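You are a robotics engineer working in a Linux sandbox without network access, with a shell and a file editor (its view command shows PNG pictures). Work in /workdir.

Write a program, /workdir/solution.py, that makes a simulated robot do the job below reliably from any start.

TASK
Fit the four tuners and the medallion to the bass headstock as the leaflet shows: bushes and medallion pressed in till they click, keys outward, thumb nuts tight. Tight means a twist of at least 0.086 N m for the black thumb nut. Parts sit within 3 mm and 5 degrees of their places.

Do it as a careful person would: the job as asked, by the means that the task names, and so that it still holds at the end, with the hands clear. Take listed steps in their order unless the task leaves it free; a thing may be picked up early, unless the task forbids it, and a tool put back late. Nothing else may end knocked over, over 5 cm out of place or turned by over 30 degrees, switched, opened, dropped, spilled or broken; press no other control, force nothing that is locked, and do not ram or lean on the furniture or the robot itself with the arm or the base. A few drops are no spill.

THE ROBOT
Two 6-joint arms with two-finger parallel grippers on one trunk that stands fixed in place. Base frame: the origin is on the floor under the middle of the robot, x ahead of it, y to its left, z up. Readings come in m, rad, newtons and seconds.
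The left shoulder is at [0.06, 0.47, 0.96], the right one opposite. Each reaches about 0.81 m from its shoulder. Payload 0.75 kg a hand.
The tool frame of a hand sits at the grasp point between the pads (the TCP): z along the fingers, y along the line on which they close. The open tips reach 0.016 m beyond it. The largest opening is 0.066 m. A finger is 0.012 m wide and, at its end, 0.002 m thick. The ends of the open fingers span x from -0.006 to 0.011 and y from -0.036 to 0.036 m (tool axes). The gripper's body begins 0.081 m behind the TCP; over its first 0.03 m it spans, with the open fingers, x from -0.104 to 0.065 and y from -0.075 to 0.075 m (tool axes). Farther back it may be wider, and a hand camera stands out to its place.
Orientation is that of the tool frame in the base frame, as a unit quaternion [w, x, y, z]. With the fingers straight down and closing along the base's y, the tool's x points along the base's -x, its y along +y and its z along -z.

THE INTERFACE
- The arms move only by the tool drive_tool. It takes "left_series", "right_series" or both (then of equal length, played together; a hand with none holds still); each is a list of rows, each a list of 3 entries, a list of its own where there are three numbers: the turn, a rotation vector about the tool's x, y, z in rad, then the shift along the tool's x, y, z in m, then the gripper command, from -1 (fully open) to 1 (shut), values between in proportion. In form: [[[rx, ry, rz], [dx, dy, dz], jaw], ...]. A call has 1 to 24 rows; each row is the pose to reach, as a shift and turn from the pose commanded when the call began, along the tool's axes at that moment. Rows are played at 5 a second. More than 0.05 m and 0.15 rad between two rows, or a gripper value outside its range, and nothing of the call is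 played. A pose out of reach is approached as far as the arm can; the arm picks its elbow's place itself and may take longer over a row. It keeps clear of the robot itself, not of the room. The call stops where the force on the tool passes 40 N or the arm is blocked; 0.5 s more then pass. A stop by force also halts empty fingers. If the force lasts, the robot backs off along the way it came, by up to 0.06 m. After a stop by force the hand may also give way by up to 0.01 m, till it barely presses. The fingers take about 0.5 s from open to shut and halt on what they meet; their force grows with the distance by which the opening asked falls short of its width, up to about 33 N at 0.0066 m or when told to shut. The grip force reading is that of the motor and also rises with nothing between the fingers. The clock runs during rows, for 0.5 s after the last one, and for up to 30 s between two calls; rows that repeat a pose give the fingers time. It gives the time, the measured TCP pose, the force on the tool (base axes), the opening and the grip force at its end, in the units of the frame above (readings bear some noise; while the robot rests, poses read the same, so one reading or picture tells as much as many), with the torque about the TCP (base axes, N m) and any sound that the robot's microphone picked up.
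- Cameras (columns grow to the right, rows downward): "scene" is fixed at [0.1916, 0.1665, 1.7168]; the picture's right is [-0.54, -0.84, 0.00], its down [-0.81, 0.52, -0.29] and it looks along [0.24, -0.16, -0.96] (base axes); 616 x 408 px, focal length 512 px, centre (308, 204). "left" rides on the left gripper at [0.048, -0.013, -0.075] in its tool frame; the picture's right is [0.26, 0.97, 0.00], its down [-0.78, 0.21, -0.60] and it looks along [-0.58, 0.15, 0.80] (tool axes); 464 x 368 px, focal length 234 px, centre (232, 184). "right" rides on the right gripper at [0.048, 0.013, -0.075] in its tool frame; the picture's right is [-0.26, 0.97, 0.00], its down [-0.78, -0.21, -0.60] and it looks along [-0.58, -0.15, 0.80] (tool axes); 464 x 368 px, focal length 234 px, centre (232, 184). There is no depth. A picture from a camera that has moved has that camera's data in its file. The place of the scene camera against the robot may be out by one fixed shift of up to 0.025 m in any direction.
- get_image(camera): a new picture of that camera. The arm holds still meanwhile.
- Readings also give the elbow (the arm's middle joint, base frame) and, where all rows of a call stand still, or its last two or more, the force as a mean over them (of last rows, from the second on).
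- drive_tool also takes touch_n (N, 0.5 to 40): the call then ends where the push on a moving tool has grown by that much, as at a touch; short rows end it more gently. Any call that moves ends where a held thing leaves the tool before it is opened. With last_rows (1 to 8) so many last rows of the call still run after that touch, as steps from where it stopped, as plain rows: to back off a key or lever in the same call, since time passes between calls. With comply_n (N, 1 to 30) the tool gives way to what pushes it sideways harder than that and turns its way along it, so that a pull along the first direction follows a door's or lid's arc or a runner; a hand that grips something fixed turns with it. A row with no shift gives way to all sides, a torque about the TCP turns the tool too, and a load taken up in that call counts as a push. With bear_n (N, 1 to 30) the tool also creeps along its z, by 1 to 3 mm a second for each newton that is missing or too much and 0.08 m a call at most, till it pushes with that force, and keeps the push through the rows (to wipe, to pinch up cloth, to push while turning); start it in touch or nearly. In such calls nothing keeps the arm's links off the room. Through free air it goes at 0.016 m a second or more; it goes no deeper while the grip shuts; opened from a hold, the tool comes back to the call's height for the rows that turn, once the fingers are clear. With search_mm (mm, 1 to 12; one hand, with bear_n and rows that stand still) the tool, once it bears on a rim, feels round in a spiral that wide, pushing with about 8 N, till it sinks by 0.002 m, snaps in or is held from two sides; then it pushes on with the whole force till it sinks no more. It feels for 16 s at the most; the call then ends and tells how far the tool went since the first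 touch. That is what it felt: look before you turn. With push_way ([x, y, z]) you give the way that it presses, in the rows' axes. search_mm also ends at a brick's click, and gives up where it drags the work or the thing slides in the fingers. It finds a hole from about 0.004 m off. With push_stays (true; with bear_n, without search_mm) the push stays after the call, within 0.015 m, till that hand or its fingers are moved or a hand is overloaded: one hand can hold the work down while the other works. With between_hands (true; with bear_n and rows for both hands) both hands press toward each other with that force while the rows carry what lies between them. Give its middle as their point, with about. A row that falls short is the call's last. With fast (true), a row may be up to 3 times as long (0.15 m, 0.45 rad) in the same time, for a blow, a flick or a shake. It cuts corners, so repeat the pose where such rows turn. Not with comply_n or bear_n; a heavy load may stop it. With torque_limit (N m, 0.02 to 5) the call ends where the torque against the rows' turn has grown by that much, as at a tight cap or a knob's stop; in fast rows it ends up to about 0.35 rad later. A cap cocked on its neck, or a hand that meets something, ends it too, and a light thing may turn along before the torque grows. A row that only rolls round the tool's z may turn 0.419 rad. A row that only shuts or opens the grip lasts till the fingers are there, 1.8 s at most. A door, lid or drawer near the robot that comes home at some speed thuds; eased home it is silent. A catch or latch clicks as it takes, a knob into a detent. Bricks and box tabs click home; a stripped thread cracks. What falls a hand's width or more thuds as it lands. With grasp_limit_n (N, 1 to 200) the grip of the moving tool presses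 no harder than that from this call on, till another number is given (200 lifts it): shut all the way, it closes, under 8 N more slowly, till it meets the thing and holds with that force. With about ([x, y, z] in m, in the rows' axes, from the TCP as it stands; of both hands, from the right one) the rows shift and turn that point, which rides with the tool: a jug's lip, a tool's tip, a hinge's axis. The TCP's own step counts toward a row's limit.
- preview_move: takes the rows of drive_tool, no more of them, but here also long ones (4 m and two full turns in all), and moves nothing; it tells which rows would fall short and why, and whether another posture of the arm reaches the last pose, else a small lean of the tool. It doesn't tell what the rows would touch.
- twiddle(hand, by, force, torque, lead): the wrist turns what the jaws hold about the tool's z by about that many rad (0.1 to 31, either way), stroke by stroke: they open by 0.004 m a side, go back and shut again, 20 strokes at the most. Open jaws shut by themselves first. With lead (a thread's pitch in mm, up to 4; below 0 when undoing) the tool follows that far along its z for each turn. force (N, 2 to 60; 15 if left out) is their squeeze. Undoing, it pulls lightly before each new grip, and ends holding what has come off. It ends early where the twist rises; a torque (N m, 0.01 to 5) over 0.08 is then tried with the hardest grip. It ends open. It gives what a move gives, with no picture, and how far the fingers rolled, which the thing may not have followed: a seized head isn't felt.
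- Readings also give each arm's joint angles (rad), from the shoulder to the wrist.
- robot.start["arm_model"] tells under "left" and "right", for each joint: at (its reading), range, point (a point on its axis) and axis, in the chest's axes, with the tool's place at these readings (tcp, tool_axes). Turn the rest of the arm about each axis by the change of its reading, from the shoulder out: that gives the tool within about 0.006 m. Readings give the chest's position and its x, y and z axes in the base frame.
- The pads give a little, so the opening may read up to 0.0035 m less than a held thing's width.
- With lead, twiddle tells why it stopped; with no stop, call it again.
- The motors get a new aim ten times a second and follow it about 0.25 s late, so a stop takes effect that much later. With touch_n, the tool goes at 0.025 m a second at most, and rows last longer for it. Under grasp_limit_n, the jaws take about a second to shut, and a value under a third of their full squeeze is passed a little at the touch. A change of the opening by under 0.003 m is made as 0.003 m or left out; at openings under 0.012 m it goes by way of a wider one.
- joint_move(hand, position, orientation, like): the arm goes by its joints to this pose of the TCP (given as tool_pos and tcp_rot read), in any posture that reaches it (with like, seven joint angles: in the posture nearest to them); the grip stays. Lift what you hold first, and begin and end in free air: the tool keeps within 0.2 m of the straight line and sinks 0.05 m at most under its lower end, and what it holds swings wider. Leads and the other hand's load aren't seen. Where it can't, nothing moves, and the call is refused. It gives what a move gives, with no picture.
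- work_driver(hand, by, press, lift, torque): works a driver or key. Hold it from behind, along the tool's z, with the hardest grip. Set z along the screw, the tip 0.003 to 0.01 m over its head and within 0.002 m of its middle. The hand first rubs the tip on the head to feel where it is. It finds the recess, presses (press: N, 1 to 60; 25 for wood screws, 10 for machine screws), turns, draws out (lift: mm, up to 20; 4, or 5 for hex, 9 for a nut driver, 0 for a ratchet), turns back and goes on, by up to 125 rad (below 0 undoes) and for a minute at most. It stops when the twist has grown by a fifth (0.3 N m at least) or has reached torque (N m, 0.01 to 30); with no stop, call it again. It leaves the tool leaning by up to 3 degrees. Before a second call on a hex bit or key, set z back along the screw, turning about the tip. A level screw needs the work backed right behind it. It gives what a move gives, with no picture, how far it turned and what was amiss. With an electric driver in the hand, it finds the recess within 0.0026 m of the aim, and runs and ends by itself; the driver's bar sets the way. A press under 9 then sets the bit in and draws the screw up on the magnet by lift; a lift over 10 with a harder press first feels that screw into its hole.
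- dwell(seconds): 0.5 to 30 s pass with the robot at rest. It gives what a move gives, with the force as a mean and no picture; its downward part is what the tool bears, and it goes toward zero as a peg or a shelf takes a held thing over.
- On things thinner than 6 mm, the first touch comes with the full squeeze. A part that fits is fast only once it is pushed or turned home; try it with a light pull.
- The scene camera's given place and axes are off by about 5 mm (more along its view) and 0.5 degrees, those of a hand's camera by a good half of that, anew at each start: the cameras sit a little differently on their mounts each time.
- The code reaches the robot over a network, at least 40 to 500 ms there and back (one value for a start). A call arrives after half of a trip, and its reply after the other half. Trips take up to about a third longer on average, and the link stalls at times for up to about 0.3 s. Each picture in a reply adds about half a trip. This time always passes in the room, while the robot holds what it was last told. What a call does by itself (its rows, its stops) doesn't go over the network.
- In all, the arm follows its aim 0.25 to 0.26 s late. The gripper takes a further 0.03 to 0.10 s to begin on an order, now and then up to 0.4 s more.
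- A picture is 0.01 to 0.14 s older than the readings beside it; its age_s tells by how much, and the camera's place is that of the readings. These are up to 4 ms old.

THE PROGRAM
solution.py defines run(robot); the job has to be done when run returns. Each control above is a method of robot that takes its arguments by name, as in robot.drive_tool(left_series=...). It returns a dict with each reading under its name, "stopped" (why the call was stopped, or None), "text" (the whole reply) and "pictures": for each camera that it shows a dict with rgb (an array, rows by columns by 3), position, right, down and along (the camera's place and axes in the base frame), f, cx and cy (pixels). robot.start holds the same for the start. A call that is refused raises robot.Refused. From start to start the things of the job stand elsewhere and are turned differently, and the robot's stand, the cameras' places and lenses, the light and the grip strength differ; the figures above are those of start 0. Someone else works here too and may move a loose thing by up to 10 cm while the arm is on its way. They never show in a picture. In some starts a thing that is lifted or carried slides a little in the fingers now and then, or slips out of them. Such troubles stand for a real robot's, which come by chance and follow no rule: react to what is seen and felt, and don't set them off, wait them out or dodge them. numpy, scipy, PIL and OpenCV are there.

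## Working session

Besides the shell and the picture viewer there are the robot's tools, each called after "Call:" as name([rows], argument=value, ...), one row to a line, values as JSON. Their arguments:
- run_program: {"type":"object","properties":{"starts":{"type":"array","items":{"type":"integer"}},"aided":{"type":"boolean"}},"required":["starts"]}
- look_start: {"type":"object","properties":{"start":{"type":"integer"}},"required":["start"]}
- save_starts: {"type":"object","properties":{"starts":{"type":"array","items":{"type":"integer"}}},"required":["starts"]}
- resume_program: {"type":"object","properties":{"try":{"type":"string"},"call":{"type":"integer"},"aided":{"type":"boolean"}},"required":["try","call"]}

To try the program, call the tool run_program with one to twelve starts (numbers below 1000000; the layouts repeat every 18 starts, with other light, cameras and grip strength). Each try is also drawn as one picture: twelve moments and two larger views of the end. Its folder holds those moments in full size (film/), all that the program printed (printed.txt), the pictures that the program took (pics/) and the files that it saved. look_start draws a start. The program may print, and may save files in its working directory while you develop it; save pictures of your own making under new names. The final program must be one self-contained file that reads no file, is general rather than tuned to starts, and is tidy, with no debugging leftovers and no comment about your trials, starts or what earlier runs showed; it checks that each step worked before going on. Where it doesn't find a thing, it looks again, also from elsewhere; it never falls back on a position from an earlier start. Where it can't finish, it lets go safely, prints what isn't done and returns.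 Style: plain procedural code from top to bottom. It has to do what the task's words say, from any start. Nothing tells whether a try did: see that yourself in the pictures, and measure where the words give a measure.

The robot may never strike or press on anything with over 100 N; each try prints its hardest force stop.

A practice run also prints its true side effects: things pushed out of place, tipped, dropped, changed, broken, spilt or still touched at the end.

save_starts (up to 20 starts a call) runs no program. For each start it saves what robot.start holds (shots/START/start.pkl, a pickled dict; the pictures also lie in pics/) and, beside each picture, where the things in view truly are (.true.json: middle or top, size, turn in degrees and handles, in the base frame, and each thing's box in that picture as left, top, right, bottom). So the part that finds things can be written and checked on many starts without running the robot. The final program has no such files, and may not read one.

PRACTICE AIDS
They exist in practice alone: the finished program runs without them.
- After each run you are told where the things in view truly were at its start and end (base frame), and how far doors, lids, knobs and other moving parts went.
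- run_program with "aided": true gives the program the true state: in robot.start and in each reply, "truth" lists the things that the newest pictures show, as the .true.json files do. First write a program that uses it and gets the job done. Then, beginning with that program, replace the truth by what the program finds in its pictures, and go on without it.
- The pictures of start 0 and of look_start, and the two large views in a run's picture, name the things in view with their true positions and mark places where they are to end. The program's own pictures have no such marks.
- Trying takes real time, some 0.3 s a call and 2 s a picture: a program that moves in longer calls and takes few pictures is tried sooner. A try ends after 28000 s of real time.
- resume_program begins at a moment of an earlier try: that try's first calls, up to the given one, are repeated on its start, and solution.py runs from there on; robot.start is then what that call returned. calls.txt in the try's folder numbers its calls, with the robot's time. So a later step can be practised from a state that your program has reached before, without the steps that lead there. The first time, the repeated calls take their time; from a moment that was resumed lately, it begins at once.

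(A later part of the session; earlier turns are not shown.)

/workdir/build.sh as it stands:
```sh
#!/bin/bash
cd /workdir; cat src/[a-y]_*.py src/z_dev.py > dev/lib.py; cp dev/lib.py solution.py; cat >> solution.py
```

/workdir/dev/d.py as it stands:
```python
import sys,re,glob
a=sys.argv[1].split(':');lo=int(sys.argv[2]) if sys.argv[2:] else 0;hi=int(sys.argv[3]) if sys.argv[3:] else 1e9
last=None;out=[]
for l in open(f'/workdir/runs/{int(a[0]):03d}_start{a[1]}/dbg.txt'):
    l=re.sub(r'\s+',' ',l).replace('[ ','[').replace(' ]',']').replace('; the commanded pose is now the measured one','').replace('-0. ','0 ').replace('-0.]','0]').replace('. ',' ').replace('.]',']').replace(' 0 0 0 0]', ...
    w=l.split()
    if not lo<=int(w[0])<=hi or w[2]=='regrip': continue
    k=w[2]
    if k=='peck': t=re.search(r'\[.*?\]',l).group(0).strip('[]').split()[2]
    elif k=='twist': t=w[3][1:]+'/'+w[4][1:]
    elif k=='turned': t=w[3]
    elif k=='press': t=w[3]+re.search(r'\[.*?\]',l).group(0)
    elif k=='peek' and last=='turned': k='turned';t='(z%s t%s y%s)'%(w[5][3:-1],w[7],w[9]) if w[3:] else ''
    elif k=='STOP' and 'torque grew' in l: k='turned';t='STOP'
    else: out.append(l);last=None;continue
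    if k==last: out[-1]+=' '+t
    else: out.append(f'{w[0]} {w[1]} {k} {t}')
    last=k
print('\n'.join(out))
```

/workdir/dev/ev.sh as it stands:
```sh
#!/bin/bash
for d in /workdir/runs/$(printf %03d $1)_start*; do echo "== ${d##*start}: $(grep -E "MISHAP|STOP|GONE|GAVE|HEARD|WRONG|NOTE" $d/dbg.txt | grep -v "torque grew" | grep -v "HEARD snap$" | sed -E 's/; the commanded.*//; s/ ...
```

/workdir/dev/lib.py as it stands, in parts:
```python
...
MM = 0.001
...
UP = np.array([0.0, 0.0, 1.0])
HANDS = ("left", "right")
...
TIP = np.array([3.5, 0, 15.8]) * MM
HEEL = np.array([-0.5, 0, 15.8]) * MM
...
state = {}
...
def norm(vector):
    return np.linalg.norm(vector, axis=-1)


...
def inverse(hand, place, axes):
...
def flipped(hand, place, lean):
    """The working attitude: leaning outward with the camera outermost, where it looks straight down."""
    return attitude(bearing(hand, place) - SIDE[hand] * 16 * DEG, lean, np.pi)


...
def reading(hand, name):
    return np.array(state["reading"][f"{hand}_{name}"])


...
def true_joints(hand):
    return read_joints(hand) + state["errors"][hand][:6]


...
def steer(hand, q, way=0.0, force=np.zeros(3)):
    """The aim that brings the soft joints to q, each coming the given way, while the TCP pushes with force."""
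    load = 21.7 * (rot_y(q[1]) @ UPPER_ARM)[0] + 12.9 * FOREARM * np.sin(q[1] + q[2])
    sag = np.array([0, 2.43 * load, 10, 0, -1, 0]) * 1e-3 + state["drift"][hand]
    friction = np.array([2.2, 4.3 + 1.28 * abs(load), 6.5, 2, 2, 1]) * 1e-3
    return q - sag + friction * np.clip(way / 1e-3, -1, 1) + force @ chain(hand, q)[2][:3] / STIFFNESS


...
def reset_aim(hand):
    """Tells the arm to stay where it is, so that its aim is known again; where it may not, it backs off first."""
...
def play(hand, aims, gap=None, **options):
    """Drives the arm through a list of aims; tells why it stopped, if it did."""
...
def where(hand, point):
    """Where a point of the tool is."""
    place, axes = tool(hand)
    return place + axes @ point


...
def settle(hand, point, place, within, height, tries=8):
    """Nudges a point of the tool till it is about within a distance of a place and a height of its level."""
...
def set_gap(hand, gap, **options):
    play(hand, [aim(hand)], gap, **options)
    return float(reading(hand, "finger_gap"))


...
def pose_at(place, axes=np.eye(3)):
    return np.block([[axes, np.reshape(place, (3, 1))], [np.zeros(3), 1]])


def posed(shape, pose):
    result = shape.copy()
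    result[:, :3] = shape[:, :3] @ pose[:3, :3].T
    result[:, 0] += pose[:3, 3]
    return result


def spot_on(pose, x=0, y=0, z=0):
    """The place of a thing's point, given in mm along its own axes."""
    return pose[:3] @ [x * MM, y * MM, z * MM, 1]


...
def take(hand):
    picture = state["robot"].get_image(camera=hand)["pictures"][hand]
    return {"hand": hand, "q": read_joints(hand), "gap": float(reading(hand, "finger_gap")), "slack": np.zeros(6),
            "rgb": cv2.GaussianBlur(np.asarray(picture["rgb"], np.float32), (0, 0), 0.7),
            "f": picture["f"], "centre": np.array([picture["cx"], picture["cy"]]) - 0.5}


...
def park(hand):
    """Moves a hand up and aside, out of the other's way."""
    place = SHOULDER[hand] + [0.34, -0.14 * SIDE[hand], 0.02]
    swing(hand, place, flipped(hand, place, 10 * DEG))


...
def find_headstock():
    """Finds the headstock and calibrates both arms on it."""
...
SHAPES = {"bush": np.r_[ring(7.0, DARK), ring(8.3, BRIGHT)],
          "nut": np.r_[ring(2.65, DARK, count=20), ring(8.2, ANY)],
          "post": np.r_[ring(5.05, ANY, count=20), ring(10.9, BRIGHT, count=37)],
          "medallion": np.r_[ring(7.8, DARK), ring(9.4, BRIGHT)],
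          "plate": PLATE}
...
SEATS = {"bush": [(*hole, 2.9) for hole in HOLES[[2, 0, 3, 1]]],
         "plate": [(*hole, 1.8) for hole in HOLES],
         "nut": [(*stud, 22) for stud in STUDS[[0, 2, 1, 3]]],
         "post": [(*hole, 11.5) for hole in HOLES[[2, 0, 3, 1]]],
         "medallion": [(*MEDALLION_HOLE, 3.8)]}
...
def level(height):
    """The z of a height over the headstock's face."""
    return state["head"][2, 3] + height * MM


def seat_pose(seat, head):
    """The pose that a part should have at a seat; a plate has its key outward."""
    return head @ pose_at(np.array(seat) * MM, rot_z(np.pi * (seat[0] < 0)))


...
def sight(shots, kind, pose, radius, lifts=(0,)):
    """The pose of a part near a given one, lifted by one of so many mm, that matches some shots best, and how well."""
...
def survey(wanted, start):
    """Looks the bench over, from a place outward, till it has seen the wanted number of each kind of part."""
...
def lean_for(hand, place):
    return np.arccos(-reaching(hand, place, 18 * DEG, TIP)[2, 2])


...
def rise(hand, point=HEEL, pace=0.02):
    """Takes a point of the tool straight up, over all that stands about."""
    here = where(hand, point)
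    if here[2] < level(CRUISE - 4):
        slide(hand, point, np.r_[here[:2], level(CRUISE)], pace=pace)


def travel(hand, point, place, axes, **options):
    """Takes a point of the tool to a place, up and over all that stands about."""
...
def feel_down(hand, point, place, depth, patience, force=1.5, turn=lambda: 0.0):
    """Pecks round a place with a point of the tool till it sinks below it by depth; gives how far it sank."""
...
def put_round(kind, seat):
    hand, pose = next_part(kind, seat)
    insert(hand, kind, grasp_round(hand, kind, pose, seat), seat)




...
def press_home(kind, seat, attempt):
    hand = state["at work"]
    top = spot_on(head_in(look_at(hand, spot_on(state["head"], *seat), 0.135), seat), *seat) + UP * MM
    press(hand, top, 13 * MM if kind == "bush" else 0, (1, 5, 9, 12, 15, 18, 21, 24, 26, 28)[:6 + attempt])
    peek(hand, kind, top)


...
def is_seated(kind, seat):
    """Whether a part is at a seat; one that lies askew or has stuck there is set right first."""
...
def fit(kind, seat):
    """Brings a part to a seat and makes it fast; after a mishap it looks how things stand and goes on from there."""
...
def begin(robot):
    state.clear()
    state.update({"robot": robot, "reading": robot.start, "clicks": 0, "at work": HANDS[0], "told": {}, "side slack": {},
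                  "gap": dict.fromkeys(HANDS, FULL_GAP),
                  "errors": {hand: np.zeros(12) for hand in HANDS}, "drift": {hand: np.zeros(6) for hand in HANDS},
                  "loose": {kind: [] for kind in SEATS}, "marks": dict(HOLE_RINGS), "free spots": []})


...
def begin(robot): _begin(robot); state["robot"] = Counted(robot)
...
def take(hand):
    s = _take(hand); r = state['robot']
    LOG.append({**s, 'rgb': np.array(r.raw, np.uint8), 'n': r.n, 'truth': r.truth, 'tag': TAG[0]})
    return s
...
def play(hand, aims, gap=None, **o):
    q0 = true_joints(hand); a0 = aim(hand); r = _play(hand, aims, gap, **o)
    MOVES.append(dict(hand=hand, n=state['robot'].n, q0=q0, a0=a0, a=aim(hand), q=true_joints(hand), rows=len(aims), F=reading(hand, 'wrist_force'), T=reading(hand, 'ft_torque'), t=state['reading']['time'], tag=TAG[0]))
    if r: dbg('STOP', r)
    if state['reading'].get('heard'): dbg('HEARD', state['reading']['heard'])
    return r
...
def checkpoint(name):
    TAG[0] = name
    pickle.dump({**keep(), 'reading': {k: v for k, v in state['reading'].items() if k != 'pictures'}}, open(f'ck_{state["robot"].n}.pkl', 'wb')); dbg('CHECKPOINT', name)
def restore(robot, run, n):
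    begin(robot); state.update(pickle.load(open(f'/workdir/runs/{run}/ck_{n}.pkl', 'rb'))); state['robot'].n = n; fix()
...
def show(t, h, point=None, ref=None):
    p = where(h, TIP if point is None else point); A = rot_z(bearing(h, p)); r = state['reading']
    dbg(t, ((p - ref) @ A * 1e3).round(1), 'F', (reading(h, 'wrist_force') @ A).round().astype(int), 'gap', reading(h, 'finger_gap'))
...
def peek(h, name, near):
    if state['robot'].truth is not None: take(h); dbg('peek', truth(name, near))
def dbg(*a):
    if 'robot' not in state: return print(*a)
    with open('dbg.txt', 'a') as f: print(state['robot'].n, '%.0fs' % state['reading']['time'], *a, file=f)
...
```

Call:
run_program(starts=[23,25,26,27,28,29], aided=true)

```text
start 23: the program ran to its end; ended at 2536 s after 1374 calls; force stops 0; side effects: none; picture: runs/048_start23/film.png
truly, at the start (base frame, m): tuner plate middle [0.449, 0.16, 0.746], turned -105.0 degrees; geared string post middle [0.441, -0.069, 0.769], turned -90.0 degrees; tuner plate middle [0.372, 0.328, 0.746], turned -75.0 degrees; geared string post middle [0.441, -0.123, 0.769], turned -90.0 degrees; tuner plate middle [0.568, 0.216, 0.746], turned -83.0 degrees; geared string post middle [0.441, -0.177, 0.769], turned -90.0 degrees; tuner plate middle [0.503, 0.332, 0.746], turned -78.0 degrees; geared string post middle [0.441, -0.231, 0.769], turned -90.0 degrees; brass bush middle [0.361, 0.18, 0.757], turned -90.0 degrees; black thumb nut middle [0.361, -0.07, 0.766], turned -90.0 degrees; brass bush middle [0.361, 0.13, 0.757], turned -90.0 degrees; black thumb nut middle [0.361, -0.12, 0.766], turned -90.0 degrees; brass bush middle [0.361, 0.08, 0.757], turned -90.0 degrees; black thumb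 nut middle [0.361, -0.17, 0.766], turned -90.0 degrees; brass bush middle [0.361, 0.03, 0.757], turned -90.0 degrees; black thumb nut middle [0.361, -0.22, 0.766], turned -90.0 degrees
truly, at the end (base frame, m): tuner plate middle [0.578, 0.018, 0.79], turned 90.0 degrees; geared string post middle [0.512, 0.108, 0.772], turned -81.0 degrees; tuner plate middle [0.578, 0.088, 0.79], turned 90.0 degrees; tuner plate middle [0.488, 0.038, 0.79], turned -90.0 degrees; geared string post middle [0.512, 0.038, 0.772], turned -77.0 degrees; tuner plate middle [0.487, 0.109, 0.79], turned -89.0 degrees; geared string post middle [0.554, 0.018, 0.772], turned -87.0 degrees; black thumb nut middle [0.512, 0.085, 0.796], turned -74.0 degrees; black thumb nut middle [0.554, 0.041, 0.796], turned -100.0 degrees; brass bush middle [0.554, 0.018, 0.78], turned -77.0 degrees; black thumb nut middle [0.512, 0.015, 0.796], turned -84.0 degrees
Trouble with a plate: the plate has been moved
The four tuners and the medallion are fitted.

start 25: the program ran to its end; ended at 3036 s after 1919 calls; force stops 1, the hardest at 44 N; side effects: none; picture: runs/048_start25/film.png
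truly, at the start (base frame, m): tuner plate middle [0.465, 0.181, 0.746], turned -120.0 degrees; geared string post middle [0.441, -0.069, 0.769], turned -90.0 degrees; tuner plate middle [0.447, 0.325, 0.746], turned -121.0 degrees; geared string post middle [0.441, -0.123, 0.769], turned -90.0 degrees; tuner plate middle [0.573, 0.219, 0.746], turned -92.0 degrees; geared string post middle [0.441, -0.177, 0.769], turned -90.0 degrees; tuner plate middle [0.607, 0.351, 0.746], turned -84.0 degrees; geared string post middle [0.441, -0.231, 0.769], turned -90.0 degrees; brass bush middle [0.352, 0.193, 0.757], turned -78.0 degrees; black thumb nut middle [0.361, -0.07, 0.766], turned -90.0 degrees; brass bush middle [0.368, 0.143, 0.757], turned -92.0 degrees; black thumb nut middle [0.361, -0.12, 0.766], turned -90.0 degrees; brass bush middle [0.361, 0.08, 0.757], turned -90.0 degrees; black thumb nut middle [0.361, -0.17, 0.766], turned -90.0 degrees; brass bush middle [0.361, 0.03, 0.757], turned -90.0 degrees; black thumb nut middle [0.361, -0.22, 0.766], turned -90.0 degrees
truly, at the end (base frame, m): tuner plate middle [0.579, 0.017, 0.79], turned 90.0 degrees; geared string post middle [0.498, 0.34, 0.75], turned -15.0 degrees; geared string post middle [0.441, -0.176, 0.769], turned -90.0 degrees; geared string post middle [0.441, -0.231, 0.769], turned -90.0 degrees; tuner leaflet middle [0.738, 0.046, 0.873], turned -87.0 degrees
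Trouble with a post: the post does not go in
Trouble with a post: the left hand is not where it was sent
Trouble with a post: the post is not in the fingers
Trouble with a post: the post is not in the fingers
Trouble with a post: the left hand is not where it was sent
Trouble with a post: the left hand is not where it was sent
Trouble with a post: the left hand is not where it was sent
Trouble with a post: the left hand is not where it was sent
Trouble with a post: the left hand is not where it was sent
Trouble with a post: the left hand is not where it was sent
Trouble with a post: the left hand is not where it was sent
Trouble with a post: the left hand is not where it was sent
Stopped: a post could not be fitted. Not fitted: post, post, post, medallion.
A hand could not be taken clear: the left hand is not where it was sent.

start 26: the program ran to its end; ended at 2320 s after 1447 calls; force stops 0; side effects: none; picture: runs/048_start26/film.png
truly, at the start (base frame, m): tuner plate middle [0.454, 0.121, 0.746], turned -86.0 degrees; geared string post middle [0.441, -0.069, 0.769], turned -90.0 degrees; tuner plate middle [0.47, 0.325, 0.746], turned -85.0 degrees; geared string post middle [0.441, -0.123, 0.769], turned -90.0 degrees; tuner plate middle [0.569, 0.184, 0.746], turned -78.0 degrees; geared string post middle [0.441, -0.177, 0.769], turned -90.0 degrees; tuner plate middle [0.58, 0.338, 0.746], turned -94.0 degrees; geared string post middle [0.441, -0.231, 0.769], turned -90.0 degrees; brass bush middle [0.361, 0.18, 0.757], turned -90.0 degrees; black thumb nut middle [0.361, -0.07, 0.766], turned -90.0 degrees; brass bush middle [0.36, 0.115, 0.757], turned -75.0 degrees; black thumb nut middle [0.361, -0.12, 0.766], turned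 -90.0 degrees; brass bush middle [0.361, 0.08, 0.757], turned -90.0 degrees; black thumb nut middle [0.361, -0.17, 0.766], turned -90.0 degrees; brass bush middle [0.355, 0.015, 0.757], turned -95.0 degrees; black thumb nut middle [0.361, -0.22, 0.766], turned -90.0 degrees
truly, at the end (base frame, m): tuner plate middle [0.578, 0.018, 0.79], turned 90.0 degrees; geared string post middle [0.512, 0.108, 0.772], turned -70.0 degrees; tuner plate middle [0.578, 0.088, 0.79], turned 90.0 degrees; geared string post middle [0.554, 0.088, 0.772], turned -75.0 degrees; tuner plate middle [0.488, 0.039, 0.79], turned -90.0 degrees; geared string post middle [0.512, 0.038, 0.772], turned -77.0 degrees; tuner plate middle [0.487, 0.109, 0.79], turned -90.0 degrees; geared string post middle [0.554, 0.018, 0.772], turned -83.0 degrees; black thumb nut middle [0.554, 0.111, 0.796], turned -73.0 degrees; black thumb nut middle [0.512, 0.085, 0.796], turned -55.0 degrees; black thumb nut middle [0.554, 0.041, 0.796], turned -58.0 degrees; brass bush middle [0.554, 0.018, 0.78], turned -85.0 degrees; black thumb nut middle [0.512, 0.015, 0.796], turned -101.0 degrees; round blue medallion middle [0.533, -0.024, 0.783], turned -102.0 degrees; black wound coil middle [0.527, 0.478, 0.746], turned -94.0 degrees; cream wound coil middle [0.587, 0.478, 0.746], turned -87.0 degrees
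Trouble with a post: stopped in row 6 (right hand): the held thing left the tool; the commanded pose is now the measured one
The four tuners and the medallion are fitted.

start 27: the program ran to its end; ended at 2834 s after 1512 calls; force stops 0; side effects: none; picture: runs/048_start27/film.png
truly, at the start (base frame, m): tuner plate middle [0.446, 0.148, 0.746], turned -73.0 degrees; geared string post middle [0.441, -0.069, 0.769], turned -90.0 degrees; tuner plate middle [0.445, 0.299, 0.746], turned -90.0 degrees; geared string post middle [0.441, -0.123, 0.769], turned -90.0 degrees; tuner plate middle [0.558, 0.193, 0.746], turned -92.0 degrees; geared string post middle [0.441, -0.177, 0.769], turned -90.0 degrees; tuner plate middle [0.58, 0.336, 0.746], turned -101.0 degrees; geared string post middle [0.441, -0.231, 0.769], turned -90.0 degrees; brass bush middle [0.361, 0.18, 0.757], turned -90.0 degrees; black thumb nut middle [0.361, -0.07, 0.766], turned -90.0 degrees; brass bush middle [0.361, 0.13, 0.757], turned -90.0 degrees; black thumb nut middle [0.361, -0.12, 0.766], turned -90.0 degrees; brass bush middle [0.361, 0.08, 0.757], turned -90.0 degrees; black thumb nut middle [0.361, -0.17, 0.766], turned -90.0 degrees; brass bush middle [0.361, 0.03, 0.757], turned -90.0 degrees; black thumb nut middle [0.361, -0.22, 0.766], turned -90.0 degrees
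truly, at the end (base frame, m): tuner plate middle [0.578, 0.017, 0.79], turned 90.0 degrees; geared string post middle [0.512, 0.108, 0.772], turned -70.0 degrees; tuner plate middle [0.578, 0.088, 0.79], turned 90.0 degrees; geared string post middle [0.554, 0.089, 0.772], turned -76.0 degrees; tuner plate middle [0.488, 0.039, 0.79], turned -90.0 degrees; geared string post middle [0.512, 0.038, 0.772], turned -87.0 degrees; tuner plate middle [0.488, 0.109, 0.79], turned -90.0 degrees; geared string post middle [0.554, 0.018, 0.772], turned -80.0 degrees; black thumb nut middle [0.554, 0.111, 0.796], turned -77.0 degrees; black thumb nut middle [0.512, 0.085, 0.796], turned -66.0 degrees; black thumb nut middle [0.554, 0.041, 0.796], turned -101.0 degrees; brass bush middle [0.554, 0.018, 0.78], turned -79.0 degrees; black thumb nut middle [0.512, 0.015, 0.796], turned -96.0 degrees; black wound coil middle [0.527, 0.478, 0.746], turned -94.0 degrees; cream wound coil middle [0.587, 0.478, 0.746], turned -87.0 degrees
Trouble with a post: stopped in row 8 (right hand): the held thing left the tool; the commanded pose is now the measured one
The four tuners and the medallion are fitted.

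start 28: the program ran to its end; ended at 2041 s after 1381 calls; force stops 2, the hardest at 425 N; side effects: none; picture: runs/048_start28/film.png
truly, at the start (base frame, m): tuner plate middle [0.452, 0.125, 0.746], turned -86.0 degrees; geared string post middle [0.441, -0.069, 0.769], turned -90.0 degrees; tuner plate middle [0.443, 0.311, 0.746], turned -107.0 degrees; geared string post middle [0.441, -0.123, 0.769], turned -90.0 degrees; tuner plate middle [0.557, 0.202, 0.746], turned -80.0 degrees; geared string post middle [0.441, -0.177, 0.769], turned -90.0 degrees; tuner plate middle [0.583, 0.346, 0.746], turned -77.0 degrees; geared string post middle [0.441, -0.231, 0.769], turned -90.0 degrees; brass bush middle [0.361, 0.18, 0.757], turned -90.0 degrees; black thumb nut middle [0.361, -0.07, 0.766], turned -90.0 degrees; brass bush middle [0.361, 0.129, 0.757], turned -86.0 degrees; black thumb nut middle [0.361, -0.12, 0.766], turned -90.0 degrees; brass bush middle [0.361, 0.08, 0.757], turned -90.0 degrees; black thumb nut middle [0.361, -0.17, 0.766], turned -90.0 degrees; brass bush middle [0.354, 0.045, 0.757], turned -94.0 degrees; black thumb nut middle [0.361, -0.22, 0.766], turned -90.0 degrees
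truly, at the end (base frame, m): tuner plate middle [0.578, 0.017, 0.79], turned 89.0 degrees; geared string post middle [0.512, 0.108, 0.772], turned -73.0 degrees; tuner plate middle [0.578, 0.088, 0.79], turned 90.0 degrees; tuner plate middle [0.488, 0.038, 0.79], turned -90.0 degrees; geared string post middle [0.512, 0.038, 0.772], turned -80.0 degrees; tuner plate middle [0.487, 0.109, 0.79], turned -90.0 degrees; geared string post middle [0.554, 0.018, 0.772], turned -79.0 degrees; black thumb nut middle [0.554, 0.111, 0.796], turned -60.0 degrees; black thumb nut middle [0.512, 0.085, 0.796], turned -65.0 degrees; black thumb nut middle [0.554, 0.041, 0.796], turned -91.0 degrees; brass bush middle [0.554, 0.018, 0.78], turned -90.0 degrees; black thumb nut middle [0.512, 0.015, 0.796], turned -108.0 degrees; red jumper middle [0.461, 0.484, 0.748], turned -78.0 degrees; black wound coil middle [0.527, 0.478, 0.746], turned -94.0 degrees; cream wound coil middle [0.587, 0.478, 0.746], turned -87.0 degrees
The four tuners and the medallion are fitted.

start 29: the program ran to its end; ended at 2993 s after 1560 calls; force stops 0; side effects: none; picture: runs/048_start29/film.png
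truly, at the start (base frame, m): tuner plate middle [0.465, 0.171, 0.746], turned -104.0 degrees; geared string post middle [0.441, -0.069, 0.769], turned -90.0 degrees; tuner plate middle [0.407, 0.273, 0.746], turned -95.0 degrees; geared string post middle [0.441, -0.123, 0.769], turned -90.0 degrees; tuner plate middle [0.576, 0.194, 0.746], turned -84.0 degrees; geared string post middle [0.441, -0.177, 0.769], turned -90.0 degrees; tuner plate middle [0.569, 0.319, 0.746], turned -63.0 degrees; brass bush middle [0.352, 0.166, 0.757], turned -80.0 degrees; black thumb nut middle [0.361, -0.07, 0.766], turned -90.0 degrees; brass bush middle [0.361, 0.13, 0.757], turned -90.0 degrees; black thumb nut middle [0.361, -0.12, 0.766], turned -90.0 degrees; brass bush middle [0.361, 0.08, 0.757], turned -90.0 degrees; black thumb nut middle [0.361, -0.17, 0.766], turned -90.0 degrees; brass bush middle [0.373, 0.016, 0.757], turned -89.0 degrees; black thumb nut middle [0.361, -0.22, 0.766], turned -90.0 degrees; round blue medallion middle [0.361, -0.02, 0.757], turned -90.0 degrees
truly, at the end (base frame, m): tuner plate middle [0.578, 0.018, 0.79], turned 90.0 degrees; geared string post middle [0.512, 0.108, 0.772], turned -69.0 degrees; tuner plate middle [0.578, 0.087, 0.79], turned 90.0 degrees; geared string post middle [0.554, 0.088, 0.772], turned -66.0 degrees; tuner plate middle [0.488, 0.038, 0.79], turned -90.0 degrees; geared string post middle [0.512, 0.038, 0.772], turned -78.0 degrees; tuner plate middle [0.488, 0.109, 0.79], turned -90.0 degrees; geared string post middle [0.554, 0.018, 0.772], turned -76.0 degrees; black thumb nut middle [0.554, 0.111, 0.796], turned -76.0 degrees; black thumb nut middle [0.512, 0.085, 0.796], turned -77.0 degrees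; black thumb nut middle [0.554, 0.041, 0.796], turned -75.0 degrees; brass bush middle [0.554, 0.018, 0.78], turned -82.0 degrees; black thumb nut middle [0.512, 0.015, 0.796], turned -85.0 degrees; round blue medallion middle [0.533, -0.024, 0.783], turned -102.0 degrees; black wound coil middle [0.527, 0.478, 0.746], turned -94.0 degrees; cream wound coil middle [0.587, 0.478, 0.746], turned -87.0 degrees
Trouble with a plate: stopped in row 5 (left hand): the held thing left the tool; the commanded pose is now the measured one
The four tuners and the medallion are fitted.
```

```bash
cd /workdir; dev/ev.sh 48 14; grep -n "passed its limit" runs/048_start28/dbg.txt | cut -c1-140; cat dev/mv.py
```

```text
== 23: 420 MISHAP the plate has been moved|
== 25: 1454 HEARD pop|1574 MISHAP in insert|1628 STOP row 4 (left): 44 N |1628 MISHAP in insert|1688 MISHAP in insert|1691 MISHAP in insert|1707 MISHAP in insert|1707 MISHAP the post does not go in|1709 MISHAP the left hand is not where it was sent|1802 MISHAP the post is not in the fingers|1896 MISHAP the post is not in the fingers|1899 MISHAP the left hand is not where it was sent|1901 MISHAP the left hand is not where it was sent|1903 MISHAP the left hand is not where it was sent|
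== 26: 914 STOP row 23 (left): left the tool|1312 STOP row 6 (right): left the tool|
== 27: 1271 HEARD pop|1309 STOP row 8 (right): left the tool|
== 28: 235 STOP row 4 (left): 58 N |266 STOP row 4 (left): 425 N |
== 29: 479 STOP row 5 (left): left the tool|
92:235 299s STOP stopped in row 4 (left hand): the force on the tool passed its limit at 58 N (the readings are from after the stop); the co
105:266 332s STOP stopped in row 4 (left hand): the force on the tool passed its limit at 425 N (the readings are from after the stop); the 
import sys; sys.path.insert(0,'dev')
from lib import *
r=sys.argv[1]; load(r); a=r.split(':'); M=pickle.load(open(f'/workdir/runs/{int(a[0]):03d}_start{a[1]}/moves.pkl','rb'))
for m in M:
    if int(sys.argv[2])<=m['n']<=int(sys.argv[3]):
        p,A=forward(m['hand'],m['q']); print(m['n'],m['hand'][0],m['rows'],(m['q']/DEG).round(1),((p+A@TIP)*1e3).round(1),m['F'].round())
```

```bash
cd /workdir && python dev/d.py 48:28 222 275 | cut -c1-170; python dev/mv.py 48:28 228 240;  python dev/mv.py 48:28 260 270; grep -E "^ *(23[1-3]|26[2-4])\b" runs/048_start28/calls.txt | cut -c1-420
```

```text
224 285s sight1 [-0.8 0.2] 0.62
224 285s over [0.7 0.1 1.5] F [3 0 -1] gap 0.013
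226 287s sight1 [-0.2 -0.1] 0.64
226 287s over [0 -0.1 1.2] F [10 0 -1] gap 0.013
227 288s press 1[0 0.2 0.3] 5[-1.4 0.5 -0.4] 9[-1.9 0.5 -1.7] 12[-1.9 0.6 -2.1] 15[-1.9 0.6 -2.2] 18[-1.9 0.6 -2.3]
235 299s STOP stopped in row 4 (left hand): the force on the tool passed its limit at 58 N (the readings are from after the stop)
235 299s press 21[-1.3 0.6 -0.2]
239 302s peek [0.512, 0.038, 0.781] tilt 0 yaw -65.0
246 308s head [0.1 0 -0.1 0 0 0] 0.84
246 308s sight3 [0 0.4 0.8 0 0 0] 0.85
246 308s placed 0.85 [0.512, 0.038, 0.781] tilt 0 yaw -65.0
248 310s head [0.1 -0.1 0 0 0 -0.1] 0.83
259 322s sight1 [0 -0.5] 0.67
259 322s over [-0.1 0.2 2] F [-2 0 0] gap 0.0125
260 324s press 1[-1 0 0.6] 5[-0.8 0.1 0.2] 9[-0.9 0.5 -1.2] 12[-0.9 0.5 -1.4]
266 332s STOP stopped in row 4 (left hand): the force on the tool passed its limit at 425 N (the readings are from after the stop)
266 332s press 15[-13.7 27 2.2]
270 335s peek [0.512, 0.038, 0.781] tilt 0 yaw -121.0
228 l 4 [ -41.8   53.8   54.5   -7.1   54.9 -159. ] [513.1  34.2 791.5] [-7.  5.  9.]
229 l 4 [ -41.8   53.9   54.5   -7.    54.9 -158.9] [512.8  34.5 790.1] [-1.  2. 13.]
230 l 4 [ -41.8   54.    54.4   -6.9   55.  -159. ] [512.8  34.6 789.8] [-8.  6. 17.]
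231 l 4 [ -41.8   54.1   54.2   -6.9   55.2 -159. ] [512.8  34.6 789.7] [-8. 10. 20.]
232 l 4 [ -41.8   54.1   54.    -6.9   55.3 -159.1] [512.9  34.6 789.6] [-12.  11.  23.]
235 l 4 [ -41.9   53.9   54.2   -6.7   55.1 -159.5] [513.3  34.2 791.7] [-1.  2.  2.]
236 l 2 [ -42.    53.8   53.8   -6.2   56.  -159.5] [512.7  35.2 793.1] [-4.  3. -2.]
238 l 4 [ -42.    51.8   52.5   -5.7   59.6 -160. ] [512.5  36.4 819.7] [ 8. -6.  0.]
240 l 4 [ -43.8   41.2   75.3  -11.9   40.6 -153.8] [471.5  33.6 818.1] [ 5. -4. -2.]
260 l 4 [ -42.    54.4   52.9   -6.5   56.2 -159.4] [513.8  33.  792.4] [-10.   8.   2.]
261 l 4 [ -42.    54.5   52.9   -6.5   56.2 -159.4] [514.   32.9 792.1] [-1.  1.  8.]
262 l 4 [ -42.    54.5   53.1   -6.3   55.9 -159.4] [514.2  33.3 790.7] [ 5. -3. 12.]
263 l 4 [ -42.    54.6   53.    -6.3   55.9 -159.5] [514.2  33.3 790.5] [-7.  5. 16.]
266 l 4 [ -40.2   53.4   53.8   -3.8   59.3 -158.1] [522.1  61.6 793.8] [-1.  1.  1.]
267 l 2 [ -42.1   53.4   53.3   -6.3   56.4 -159.2] [513.1  32.  800.9] [-6.  5.  1.]
269 l 4 [ -42.2   51.7   52.6   -6.3   58.5 -159.2] [513.1  31.3 821.9] [ 6. -5. -1.]
231 294.4 s drive_tool
232 295.8 s drive_tool
233 297.4 s drive_tool
262 327.1 s drive_tool
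263 328.5 s drive_tool
264 330.2 s drive_tool
```

```bash
cd /workdir && python dev/d.py 48:28 270 280 | cut -c1-120 | head -3; cat > dev/x_wedge.py <<'E'

WEDGE = [8, 0, 8, 5]
def press(hand, top, gap, forces):
    k = int(np.argmin([norm(spot_on(state['head'], *s) - top) for s in SEATS['bush']]))
    gap = WEDGE[k] * MM
    axes, clicks = flipped(hand, top, lean_for(hand, top)), state["clicks"]
    point = (TIP + HEEL) / 2
    travel(hand, point, top + UP * 6 * MM, axes, gap=gap)
    settle(hand, point, top + UP * 2.5 * MM, 0.5 * MM, 1 * MM)
    top = spot_on(sight([take(hand)], "bush", pose_at(top), 2.5 * MM)[0])
    show('over', hand, point, top)
    feel_down(hand, point, top, 8 * MM, 2)
    q = true_joints(hand)
    for force in (6, 12, 18, 22, 25, 28)[:len(forces) - 3]:
        stopped = play(hand, [steer(hand, q, np.eye(6)[1], - UP * force)] * 3)
        show('press %d' % force, hand, point, top); dbg('gap', reading(hand, 'finger_gap'), reading(hand, 'wrist_force'))
        if stopped or state["clicks"] > clicks:
            break
    peek(hand, 'bush', top)
    play(hand, [steer(hand, q)] * 2, 0)
    play(hand, [steer(hand, inverse(hand, top + UP * 7 * MM - axes @ point, axes))] * 2)
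    reset_aim(hand)
    rise(hand)

def _run(robot):
    begin(robot)
    for hand in HANDS: reset_aim(hand)
    for hand in HANDS: park(hand)
    find_headstock()
    survey({'bush': 4}, np.array([0.36, 0.1, 0.75]))
    for seat in SEATS['bush']:
        checkpoint('bush'); fit('bush', seat)
        state["marks"][seat[:2]] = posed(SHAPES['bush'], seat_pose(seat, np.eye(4)))
E
./build.sh < dev/x_wedge.py
```

```text
270 335s peek [0.512, 0.038, 0.781] tilt 0 yaw -121.0
277 341s head [0.4 0.1] 0.81
277 341s sight3 [-0.3 -0.1 1.2 0 0 0] 0.85
```

Call:
run_program(starts=[28,25], aided=true)

```text
start 28: the program crashed; ended at 639 s after 575 calls; force stops 5, the hardest at 423 N; side effects: none; picture: runs/049_start28/film.png
truly, at the start (base frame, m): tuner plate middle [0.452, 0.125, 0.746], turned -86.0 degrees; geared string post middle [0.441, -0.069, 0.769], turned -90.0 degrees; tuner plate middle [0.443, 0.311, 0.746], turned -107.0 degrees; geared string post middle [0.441, -0.123, 0.769], turned -90.0 degrees; tuner plate middle [0.557, 0.202, 0.746], turned -80.0 degrees; geared string post middle [0.441, -0.177, 0.769], turned -90.0 degrees; tuner plate middle [0.583, 0.346, 0.746], turned -77.0 degrees; geared string post middle [0.441, -0.231, 0.769], turned -90.0 degrees; brass bush middle [0.361, 0.18, 0.757], turned -90.0 degrees; black thumb nut middle [0.361, -0.07, 0.766], turned -90.0 degrees; brass bush middle [0.361, 0.129, 0.757], turned -86.0 degrees; black thumb nut middle [0.361, -0.12, 0.766], turned -90.0 degrees; brass bush middle [0.361, 0.08, 0.757], turned -90.0 degrees; black thumb nut middle [0.361, -0.17, 0.766], turned -90.0 degrees; brass bush middle [0.354, 0.045, 0.757], turned -94.0 degrees; black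 thumb nut middle [0.361, -0.22, 0.766], turned -90.0 degrees
truly, at the end (base frame, m): tuner plate middle [0.452, 0.125, 0.746], turned -86.0 degrees; geared string post middle [0.441, -0.069, 0.769], turned -90.0 degrees; geared string post middle [0.441, -0.123, 0.769], turned -90.0 degrees; tuner plate middle [0.557, 0.202, 0.746], turned -80.0 degrees; geared string post middle [0.441, -0.177, 0.769], turned -90.0 degrees; tuner plate middle [0.583, 0.346, 0.746], turned -77.0 degrees; geared string post middle [0.441, -0.231, 0.769], turned -90.0 degrees; black thumb nut middle [0.361, -0.07, 0.766], turned -90.0 degrees; brass bush middle [0.554, 0.088, 0.782], turned -107.0 degrees; black thumb nut middle [0.361, -0.12, 0.766], turned -90.0 degrees; brass bush middle [0.361, 0.08, 0.757], turned -90.0 degrees; black thumb nut middle [0.361, -0.17, 0.766], turned -90.0 degrees; brass bush middle [0.354, 0.045, 0.757], turned -94.0 degrees; black thumb nut middle [0.361, -0.22, 0.766], turned -90.0 degrees; round blue medallion middle [0.361, -0.02, 0.757], turned -90.0 degrees; tuner leaflet middle [0.74, 0.048, 0.873], turned -92.0 degrees
Traceback (most recent call last):
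  File "solution.py", line 1551, in run
    try: _run(robot)
         ~~~~^^^^^^^
  File "solution.py", line 1634, in _run
    checkpoint('bush'); fit('bush', seat)
                        ~~~^^^^^^^^^^^^^^
  File "solution.py", line 1478, in fit
    raise RuntimeError(f"a {kind} could not be fitted")
RuntimeError: a bush could not be fitted

start 25: the program crashed; ended at 2290 s after 1691 calls; force stops 1, the hardest at 40 N; side effects: none; picture: runs/049_start25/film.png
truly, at the start (base frame, m): tuner plate middle [0.465, 0.181, 0.746], turned -120.0 degrees; geared string post middle [0.441, -0.069, 0.769], turned -90.0 degrees; tuner plate middle [0.447, 0.325, 0.746], turned -121.0 degrees; geared string post middle [0.441, -0.123, 0.769], turned -90.0 degrees; tuner plate middle [0.573, 0.219, 0.746], turned -92.0 degrees; geared string post middle [0.441, -0.177, 0.769], turned -90.0 degrees; tuner plate middle [0.607, 0.351, 0.746], turned -84.0 degrees; geared string post middle [0.441, -0.231, 0.769], turned -90.0 degrees; brass bush middle [0.352, 0.193, 0.757], turned -78.0 degrees; black thumb nut middle [0.361, -0.07, 0.766], turned -90.0 degrees; brass bush middle [0.368, 0.143, 0.757], turned -92.0 degrees; black thumb nut middle [0.361, -0.12, 0.766], turned -90.0 degrees; brass bush middle [0.361, 0.08, 0.757], turned -90.0 degrees; black thumb nut middle [0.361, -0.17, 0.766], turned -90.0 degrees; brass bush middle [0.361, 0.03, 0.757], turned -90.0 degrees; black thumb nut middle [0.361, -0.22, 0.766], turned -90.0 degrees
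truly, at the end (base frame, m): 
Trouble with a bush: no loose bush is to be seen
Trouble with a bush: no loose bush is to be seen
Trouble with a bush: no loose bush is to be seen
Trouble with a bush: no loose bush is to be seen
Trouble with a bush: no loose bush is to be seen
Trouble with a bush: no loose bush is to be seen
Trouble with a bush: no loose bush is to be seen
Trouble with a bush: no loose bush is to be seen
Trouble with a bush: no loose bush is to be seen
Trouble with a bush: no loose bush is to be seen
Trouble with a bush: no loose bush is to be seen
Trouble with a bush: no loose bush is to be seen
Traceback (most recent call last):
  File "solution.py", line 1551, in run
    try: _run(robot)
         ~~~~^^^^^^^
  File "solution.py", line 1634, in _run
    checkpoint('bush'); fit('bush', seat)
                        ~~~^^^^^^^^^^^^^^
  File "solution.py", line 1478, in fit
    raise RuntimeError(f"a {kind} could not be fitted")
RuntimeError: a bush could not be fitted
```

```bash
cd /workdir && for s in 28 25; do echo == $s; python dev/d.py 49:$s 95 420 | grep -E " (press|STOP|HEARD|NOTE|peek|CHECKPOINT)" | sed -E 's/^([0-9]+) [0-9]+s (STOP|peek)/@\1 \2/; s/^[0-9]+ [0-9]+s //; s/stopped in.*limit at//; s/\(the readings.*//; s/^press //' | tr '\n' ' ' | cut -c1-2200; echo; done
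```

```text
== 28
6[-0.5 -0.6 -0.3] 12[-0.6 -0.4 -0.7] 18[-0.6 -0.3 -0.9] 22[-0.5 -0.1 -1] @110 peek [0.512, 0.108, 0.781] tilt 7 yaw -87.0 @115 peek [0.512, 0.108, 0.781] tilt 0 yaw -91.0 6[-0.3 0.4 0.2] 12[-0.3 0.8 -0.1] 18[-0.2 0.9 -0.4] 22[-0.2 1 -0.4] 25[-0.3 1.1 -0.6] @140 peek [0.512, 0.108, 0.781] tilt 8 yaw -88.0 @145 peek [0.512, 0.108, 0.781] tilt 0 yaw -79.0 6[0.6 0.1 -2.1] HEARD snap 12[0.6 0.4 -2.2] @172 peek [0.512, 0.108, 0.78] tilt 0 yaw -86.0 @177 peek [0.512, 0.108, 0.78] tilt 0 yaw -86.0 CHECKPOINT bush 6[-0.2 0.6 -5.7] 12[-0.2 0.8 -5.6] 18[-0.3 0.9 -5.7] 22[-0.4 0.9 -5.9] @232 peek [0.554, 0.088, 0.781] tilt 7 yaw -66.0 @237 peek [0.554, 0.088, 0.781] tilt 0 yaw -61.0 6[-0.3 0 -2.3] @261 STOP  45 N  12[-2.6 0 -4.5] @262 peek [0.554, 0.088, 0.781] tilt 5 yaw -72.0 @267 peek [0.554, 0.088, 0.781] tilt 0 yaw -70.0 @292 STOP  40 N  6[0.5 -1.7 -1.2] @293 peek [0.554, 0.088, 0.781] tilt 0 yaw -75.0 @298 peek [0.554, 0.088, 0.781] tilt 0 yaw -75.0 6[-1.6 0.4 -5.8] 12[-1.6 0.5 -6.1] 18[-1.5 0.6 -6.1] 22[-1.5 0.7 -6.3] 25[-1.4 0.7 -6.4] 28[-1.4 0.8 -6.5] @334 peek [0.554, 0.088, 0.781] tilt 7 yaw -68.0 @339 peek [0.554, 0.088, 0.781] tilt 0 yaw -67.0 6[-0.5 0.2 -5.9] 12[-0.4 0.6 -6.1] 18[-0.3 0.8 -6.3] 22[-0.3 0.9 -6.2] 25[-0.4 1 -6.3] 28[-0.2 1 -6.6] @370 peek [0.554, 0.088, 0.781] tilt 8 yaw -68.0 @375 peek [0.554, 0.088, 0.782] tilt 5 yaw -69.0 6[0.3 0.1 -3.5] 12[-0.9 0.3 -5.6] 18[-1 0.4 -5.7] 22[-1 0.4 -5.7] 25[-1 0.6 -5.8] 28[-0.9 0.6 -6] @401 peek [0.554, 0.088, 0.781] tilt 7 yaw -66.0 @406 peek [0.554, 0.088, 0.782] tilt 5 yaw -68.0 

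== 25
6[0 1.6 -1.4] 12[-0.3 1.2 -2.4] 18[-0.3 1.2 -2.8] 22[-0.2 3.9 -0.9] @107 peek [0.511, 0.108, 0.787] tilt 10 yaw -73.0 @111 peek [0.521, 0.094, 0.828] tilt 20 yaw -73.0 NOTE askew NOTE square False 6[0.1 -0.7 -3.1] HEARD snap 12[0.2 -0.4 -4.2] @243 peek @248 peek CHECKPOINT bush 6[-0.7 -1.3 -5.8] 12[0 -1.3 -7.5] 18[0 -1.3 -7.6] 22[0 -1.3 -7.8] @366 peek @371 peek 6[-0.9 -0.3 -5.9] 12[-0.4 -0.4 -6.6] 18[-0.4 -0.4 -7.3] 22[-0.4 -0.3 -7.3] 25[-0.2 -0.3 -7.4] @402 peek @407 peek 
```

```bash
cd /workdir && python dev/d.py 49:28 | grep -B7 -A2 " 423 N" | cut -c1-150; cat > dev/x_grip.py <<'E'

def press(hand, top, gap, forces):
    attempt = len(forces) - 7
    axes, clicks = flipped(hand, top, lean_for(hand, top)), state["clicks"]
    point = HEEL + [0.7 * MM, 0, 0]
    travel(hand, point, top + UP * 4 * MM, axes, gap=0.026)
    top = spot_on(sight([take(hand)], "bush", pose_at(top), 2.5 * MM)[0])
    face = np.r_[top[:2], level(0)]
    face -= UP * feel_down(hand, point, face, 5 * MM, 3)
    settle(hand, point, face + UP * (2.3, 2.9, 1.8, 3.3)[attempt % 4] * MM, 0.6 * MM, 0.25 * MM)
    show('over', hand, point, face)
    g = set_gap(hand, 0, grasp_limit_n=200)
    show('shut', hand, point, face)
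    q = true_joints(hand)
    for force in (8, 14, 20, 24, 28)[:4 + attempt] * (g > 0.014):
        stopped = play(hand, [steer(hand, q, np.eye(6)[1], - UP * force)] * 3)
        show('press %d' % force, hand, point, face)
        if stopped or state["clicks"] > clicks:
            break
    peek(hand, 'bush', top)
    play(hand, [steer(hand, q, 0, -2 * UP)])
    set_gap(hand, 0.026)
    rise(hand)

def _run(robot):
    begin(robot)
    for hand in HANDS: reset_aim(hand)
    for hand in HANDS: park(hand)
    find_headstock()
    survey({'bush': 4}, np.array([0.36, 0.1, 0.75]))
    for seat in SEATS['bush']:
        checkpoint('bush'); c = state['clicks']; put_round('bush', seat)
        for attempt in (1, 2, 3):
            if state['clicks'] == c and is_seated('bush', seat): press_home('bush', seat, attempt)
        state["marks"][seat[:2]] = posed(SHAPES['bush'], seat_pose(seat, np.eye(4)))
E
./build.sh < dev/x_grip.py
cat > dev/gp.sh <<'E'
#!/bin/bash
r=$1; shift
for s in "$@"; do echo -n "== $s"; python dev/d.py $r:$s 60 ${TO:-420} | grep -E " (press|STOP|HEARD|NOTE|shut|MISHAP|CHECKPOINT)" | sed -E 's/^([0-9]+) [0-9]+s shut/@\1/; s/^[0-9]+ [0-9]+s //; s/stopped in.*hand\)://; s/the force.*limit at//; s/\(the readings.*//; s/^press //; s/ F \[[^]]*\]//; s/HEARD snap/*/; s/CHECKPOINT.*/#/; s/gap 0.0//' | tr '\n' ' ' | tr '@' '\n'; echo; done
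E
chmod +x dev/gp.sh
```

```text
414 474s placed 0.86 [0.554, 0.088, 0.782] tilt 5 yaw -68.0
416 475s head [-0.1 -0.2] 0.82
425 486s sight1 [1.5 -1] 0.64
425 486s over [-1.5 -0.5 2.4] F [1 1 -2] gap 0.0
426 487s peck 1.5 0.3 -0.5 -1 -2.3 -1.9 -2.1 -1.9
434 497s press 6[-0.7 0 -3.4]
434 497s gap 0.0 [-3.8 2.4 9.3]
437 500s STOP stopped in row 3 (left hand): the force on the tool passed its limit at 423 N (the readings are from after the stop)
437 500s press 12[-17.5 -38.4 15.5]
437 500s gap 0.0 [4.3 -3.6 -0.6]
```

Call:
run_program(starts=[28,25], aided=true)

```text
start 28: the program ran to its end; ended at 465 s after 389 calls; force stops 0; side effects: none; picture: runs/050_start28/film.png
truly, at the start (base frame, m): tuner plate middle [0.452, 0.125, 0.746], turned -86.0 degrees; geared string post middle [0.441, -0.069, 0.769], turned -90.0 degrees; tuner plate middle [0.443, 0.311, 0.746], turned -107.0 degrees; geared string post middle [0.441, -0.123, 0.769], turned -90.0 degrees; tuner plate middle [0.557, 0.202, 0.746], turned -80.0 degrees; geared string post middle [0.441, -0.177, 0.769], turned -90.0 degrees; tuner plate middle [0.583, 0.346, 0.746], turned -77.0 degrees; geared string post middle [0.441, -0.231, 0.769], turned -90.0 degrees; brass bush middle [0.361, 0.18, 0.757], turned -90.0 degrees; black thumb nut middle [0.361, -0.07, 0.766], turned -90.0 degrees; brass bush middle [0.361, 0.129, 0.757], turned -86.0 degrees; black thumb nut middle [0.361, -0.12, 0.766], turned -90.0 degrees; brass bush middle [0.361, 0.08, 0.757], turned -90.0 degrees; black thumb nut middle [0.361, -0.17, 0.766], turned -90.0 degrees; brass bush middle [0.354, 0.045, 0.757], turned -94.0 degrees; black thumb nut middle [0.361, -0.22, 0.766], turned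 -90.0 degrees
truly, at the end (base frame, m): tuner plate middle [0.452, 0.125, 0.746], turned -86.0 degrees; geared string post middle [0.441, -0.069, 0.769], turned -90.0 degrees; geared string post middle [0.441, -0.123, 0.769], turned -90.0 degrees; geared string post middle [0.441, -0.177, 0.769], turned -90.0 degrees; geared string post middle [0.441, -0.231, 0.769], turned -90.0 degrees; brass bush middle [0.512, 0.108, 0.78], turned -76.0 degrees; black thumb nut middle [0.361, -0.07, 0.766], turned -90.0 degrees; black thumb nut middle [0.361, -0.12, 0.766], turned -90.0 degrees; brass bush middle [0.512, 0.038, 0.78], turned -82.0 degrees; black thumb nut middle [0.361, -0.17, 0.766], turned -90.0 degrees; brass bush middle [0.554, 0.018, 0.78], turned -91.0 degrees; black thumb nut middle [0.361, -0.22, 0.766], turned -90.0 degrees; round blue medallion middle [0.361, -0.02, 0.757], turned -90.0 degrees; tuner leaflet middle [0.74, 0.048, 0.873], turned -92.0 degrees

start 25: the program ran to its end; ended at 474 s after 353 calls; force stops 0; side effects: none; picture: runs/050_start25/film.png
truly, at the start (base frame, m): tuner plate middle [0.465, 0.181, 0.746], turned -120.0 degrees; geared string post middle [0.441, -0.069, 0.769], turned -90.0 degrees; tuner plate middle [0.447, 0.325, 0.746], turned -121.0 degrees; geared string post middle [0.441, -0.123, 0.769], turned -90.0 degrees; tuner plate middle [0.573, 0.219, 0.746], turned -92.0 degrees; geared string post middle [0.441, -0.177, 0.769], turned -90.0 degrees; tuner plate middle [0.607, 0.351, 0.746], turned -84.0 degrees; geared string post middle [0.441, -0.231, 0.769], turned -90.0 degrees; brass bush middle [0.352, 0.193, 0.757], turned -78.0 degrees; black thumb nut middle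 [0.361, -0.07, 0.766], turned -90.0 degrees; brass bush middle [0.368, 0.143, 0.757], turned -92.0 degrees; black thumb nut middle [0.361, -0.12, 0.766], turned -90.0 degrees; brass bush middle [0.361, 0.08, 0.757], turned -90.0 degrees; black thumb nut middle [0.361, -0.17, 0.766], turned -90.0 degrees; brass bush middle [0.361, 0.03, 0.757], turned -90.0 degrees; black thumb nut middle [0.361, -0.22, 0.766], turned -90.0 degrees
truly, at the end (base frame, m): tuner plate middle [0.465, 0.181, 0.746], turned -120.0 degrees; geared string post middle [0.441, -0.069, 0.769], turned -90.0 degrees; tuner plate middle [0.447, 0.325, 0.746], turned -121.0 degrees; geared string post middle [0.441, -0.177, 0.769], turned -90.0 degrees; geared string post middle [0.441, -0.231, 0.769], turned -90.0 degrees; brass bush middle [0.512, 0.108, 0.78], turned -73.0 degrees; black thumb nut middle [0.361, -0.07, 0.766], turned -90.0 degrees; black thumb nut middle [0.361, -0.12, 0.766], turned -90.0 degrees; brass bush middle [0.512, 0.038, 0.78], turned -78.0 degrees; black thumb nut middle [0.361, -0.17, 0.766], turned -90.0 degrees; brass bush middle [0.554, 0.018, 0.78], turned -77.0 degrees; black thumb nut middle [0.361, -0.22, 0.766], turned -90.0 degrees; round blue medallion middle [0.361, -0.02, 0.757], turned -90.0 degrees; tuner leaflet middle [0.738, 0.046, 0.873], turned -87.0 degrees
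```

```bash
cd /workdir && dev/gp.sh 50 28 25; python dev/d.py 50:28 95 125 | cut -c1-150
```

```text
== 28# 
118 [1.2 2.3 4.7]  
151 [0.9 0.2 4.5]  * 
181 [1.2 0.7 5.1]  # * 
240 [1.2 0 4]  # * 
304 [0.1 1.7 3.6]  # 
382 [0.1 0 1.6] 159 8[0 0.3 1.4] * 14[-0.2 0.2 0.1] 
== 25
113 [0.6 1 4.4]  
145 [0.9 0.6 4.7]  * 
171 [1.4 1.1 5.1]  # * 
228 [0.1 0.2 3.9]  # * 
288 [0.1 0.4 4]  # * 
348 [0.6 1.1 3.8]  
96 145s head [-0.2 0.4 0 0 0 0.1] 0.77
100 149s sight1 [-0.5 0] 0.78
101 150s peck 8.1 6.1 5.6 3.3 1.6 1.7 0.6 0.6 0.5 0.5 0.6
117 170s over [0.2 -0.1 2.3] F [1 0 -1] gap 0.026
118 172s shut [1.2 2.3 4.7] F [1 1 0] gap 0.0
119 172s peek [0.512, 0.108, 0.781] tilt 0 yaw -75.0
123 175s peek [0.512, 0.108, 0.781] tilt 0 yaw -75.0
```

```bash
cd /workdir && ls runs/050_start28/ck*; cat > dev/x_stress.py <<'E'

def _run(robot):
    restore(robot, '050_start28', CK)
    hand = 'left'; rng = np.random.default_rng(1)
    for i in range(48):
        seat = SEATS['bush'][i // 16]
        top = spot_on(state['head'], *seat)
        gap = (12.3, 13.0, 13.8, 14.5)[i % 4] * MM
        axes = flipped(hand, top, lean_for(hand, top))
        set_gap(hand, 0.02)
        travel(hand, HEEL, top + UP * 3 * MM, axes, gap=gap)
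        top = spot_on(sight([take(hand)], "bush", pose_at(top), 3 * MM)[0])
        F = flipped(hand, top, 0) * [1, -1, -1]
        settle(hand, HEEL, top + F @ [rng.uniform(-1.5, 1), rng.uniform(-0.3, 0.3), 1.0] * MM, 0.4 * MM, 0.8 * MM, 4)
        q = true_joints(hand); res = 'ok'
        for force, rows in ((2, 3), (8, 3), (14, 12), (20, 24)):
            p = ((where(hand, HEEL) - top) @ F * 1e3).round(1); g = reading(hand, 'finger_gap')
            stopped = play(hand, [steer(hand, q, np.eye(6)[1], - UP * force)] * rows)
            if stopped: res = 'SPIKE ' + stopped.split('limit at')[-1][:6]; break
            if abs((where(hand, HEEL) - top) @ F[:, 1]) > 2 * MM: res = 'skid'; break
        dbg('TEST', i, force, p, g, res)
        play(hand, [steer(hand, inverse(hand, top + UP * 7 * MM - axes @ HEEL, axes))] * 2)
        reset_aim(hand)
E
n=$(ls runs/050_start28/ck* | sed 's/.*ck_//; s/.pkl//' | sort -n | tail -1); echo $n; (echo "CK=$n"; cat dev/x_stress.py) | ./build.sh
```

```text
runs/050_start28/ck_186.pkl
runs/050_start28/ck_245.pkl
runs/050_start28/ck_309.pkl
runs/050_start28/ck_60.pkl
309
```

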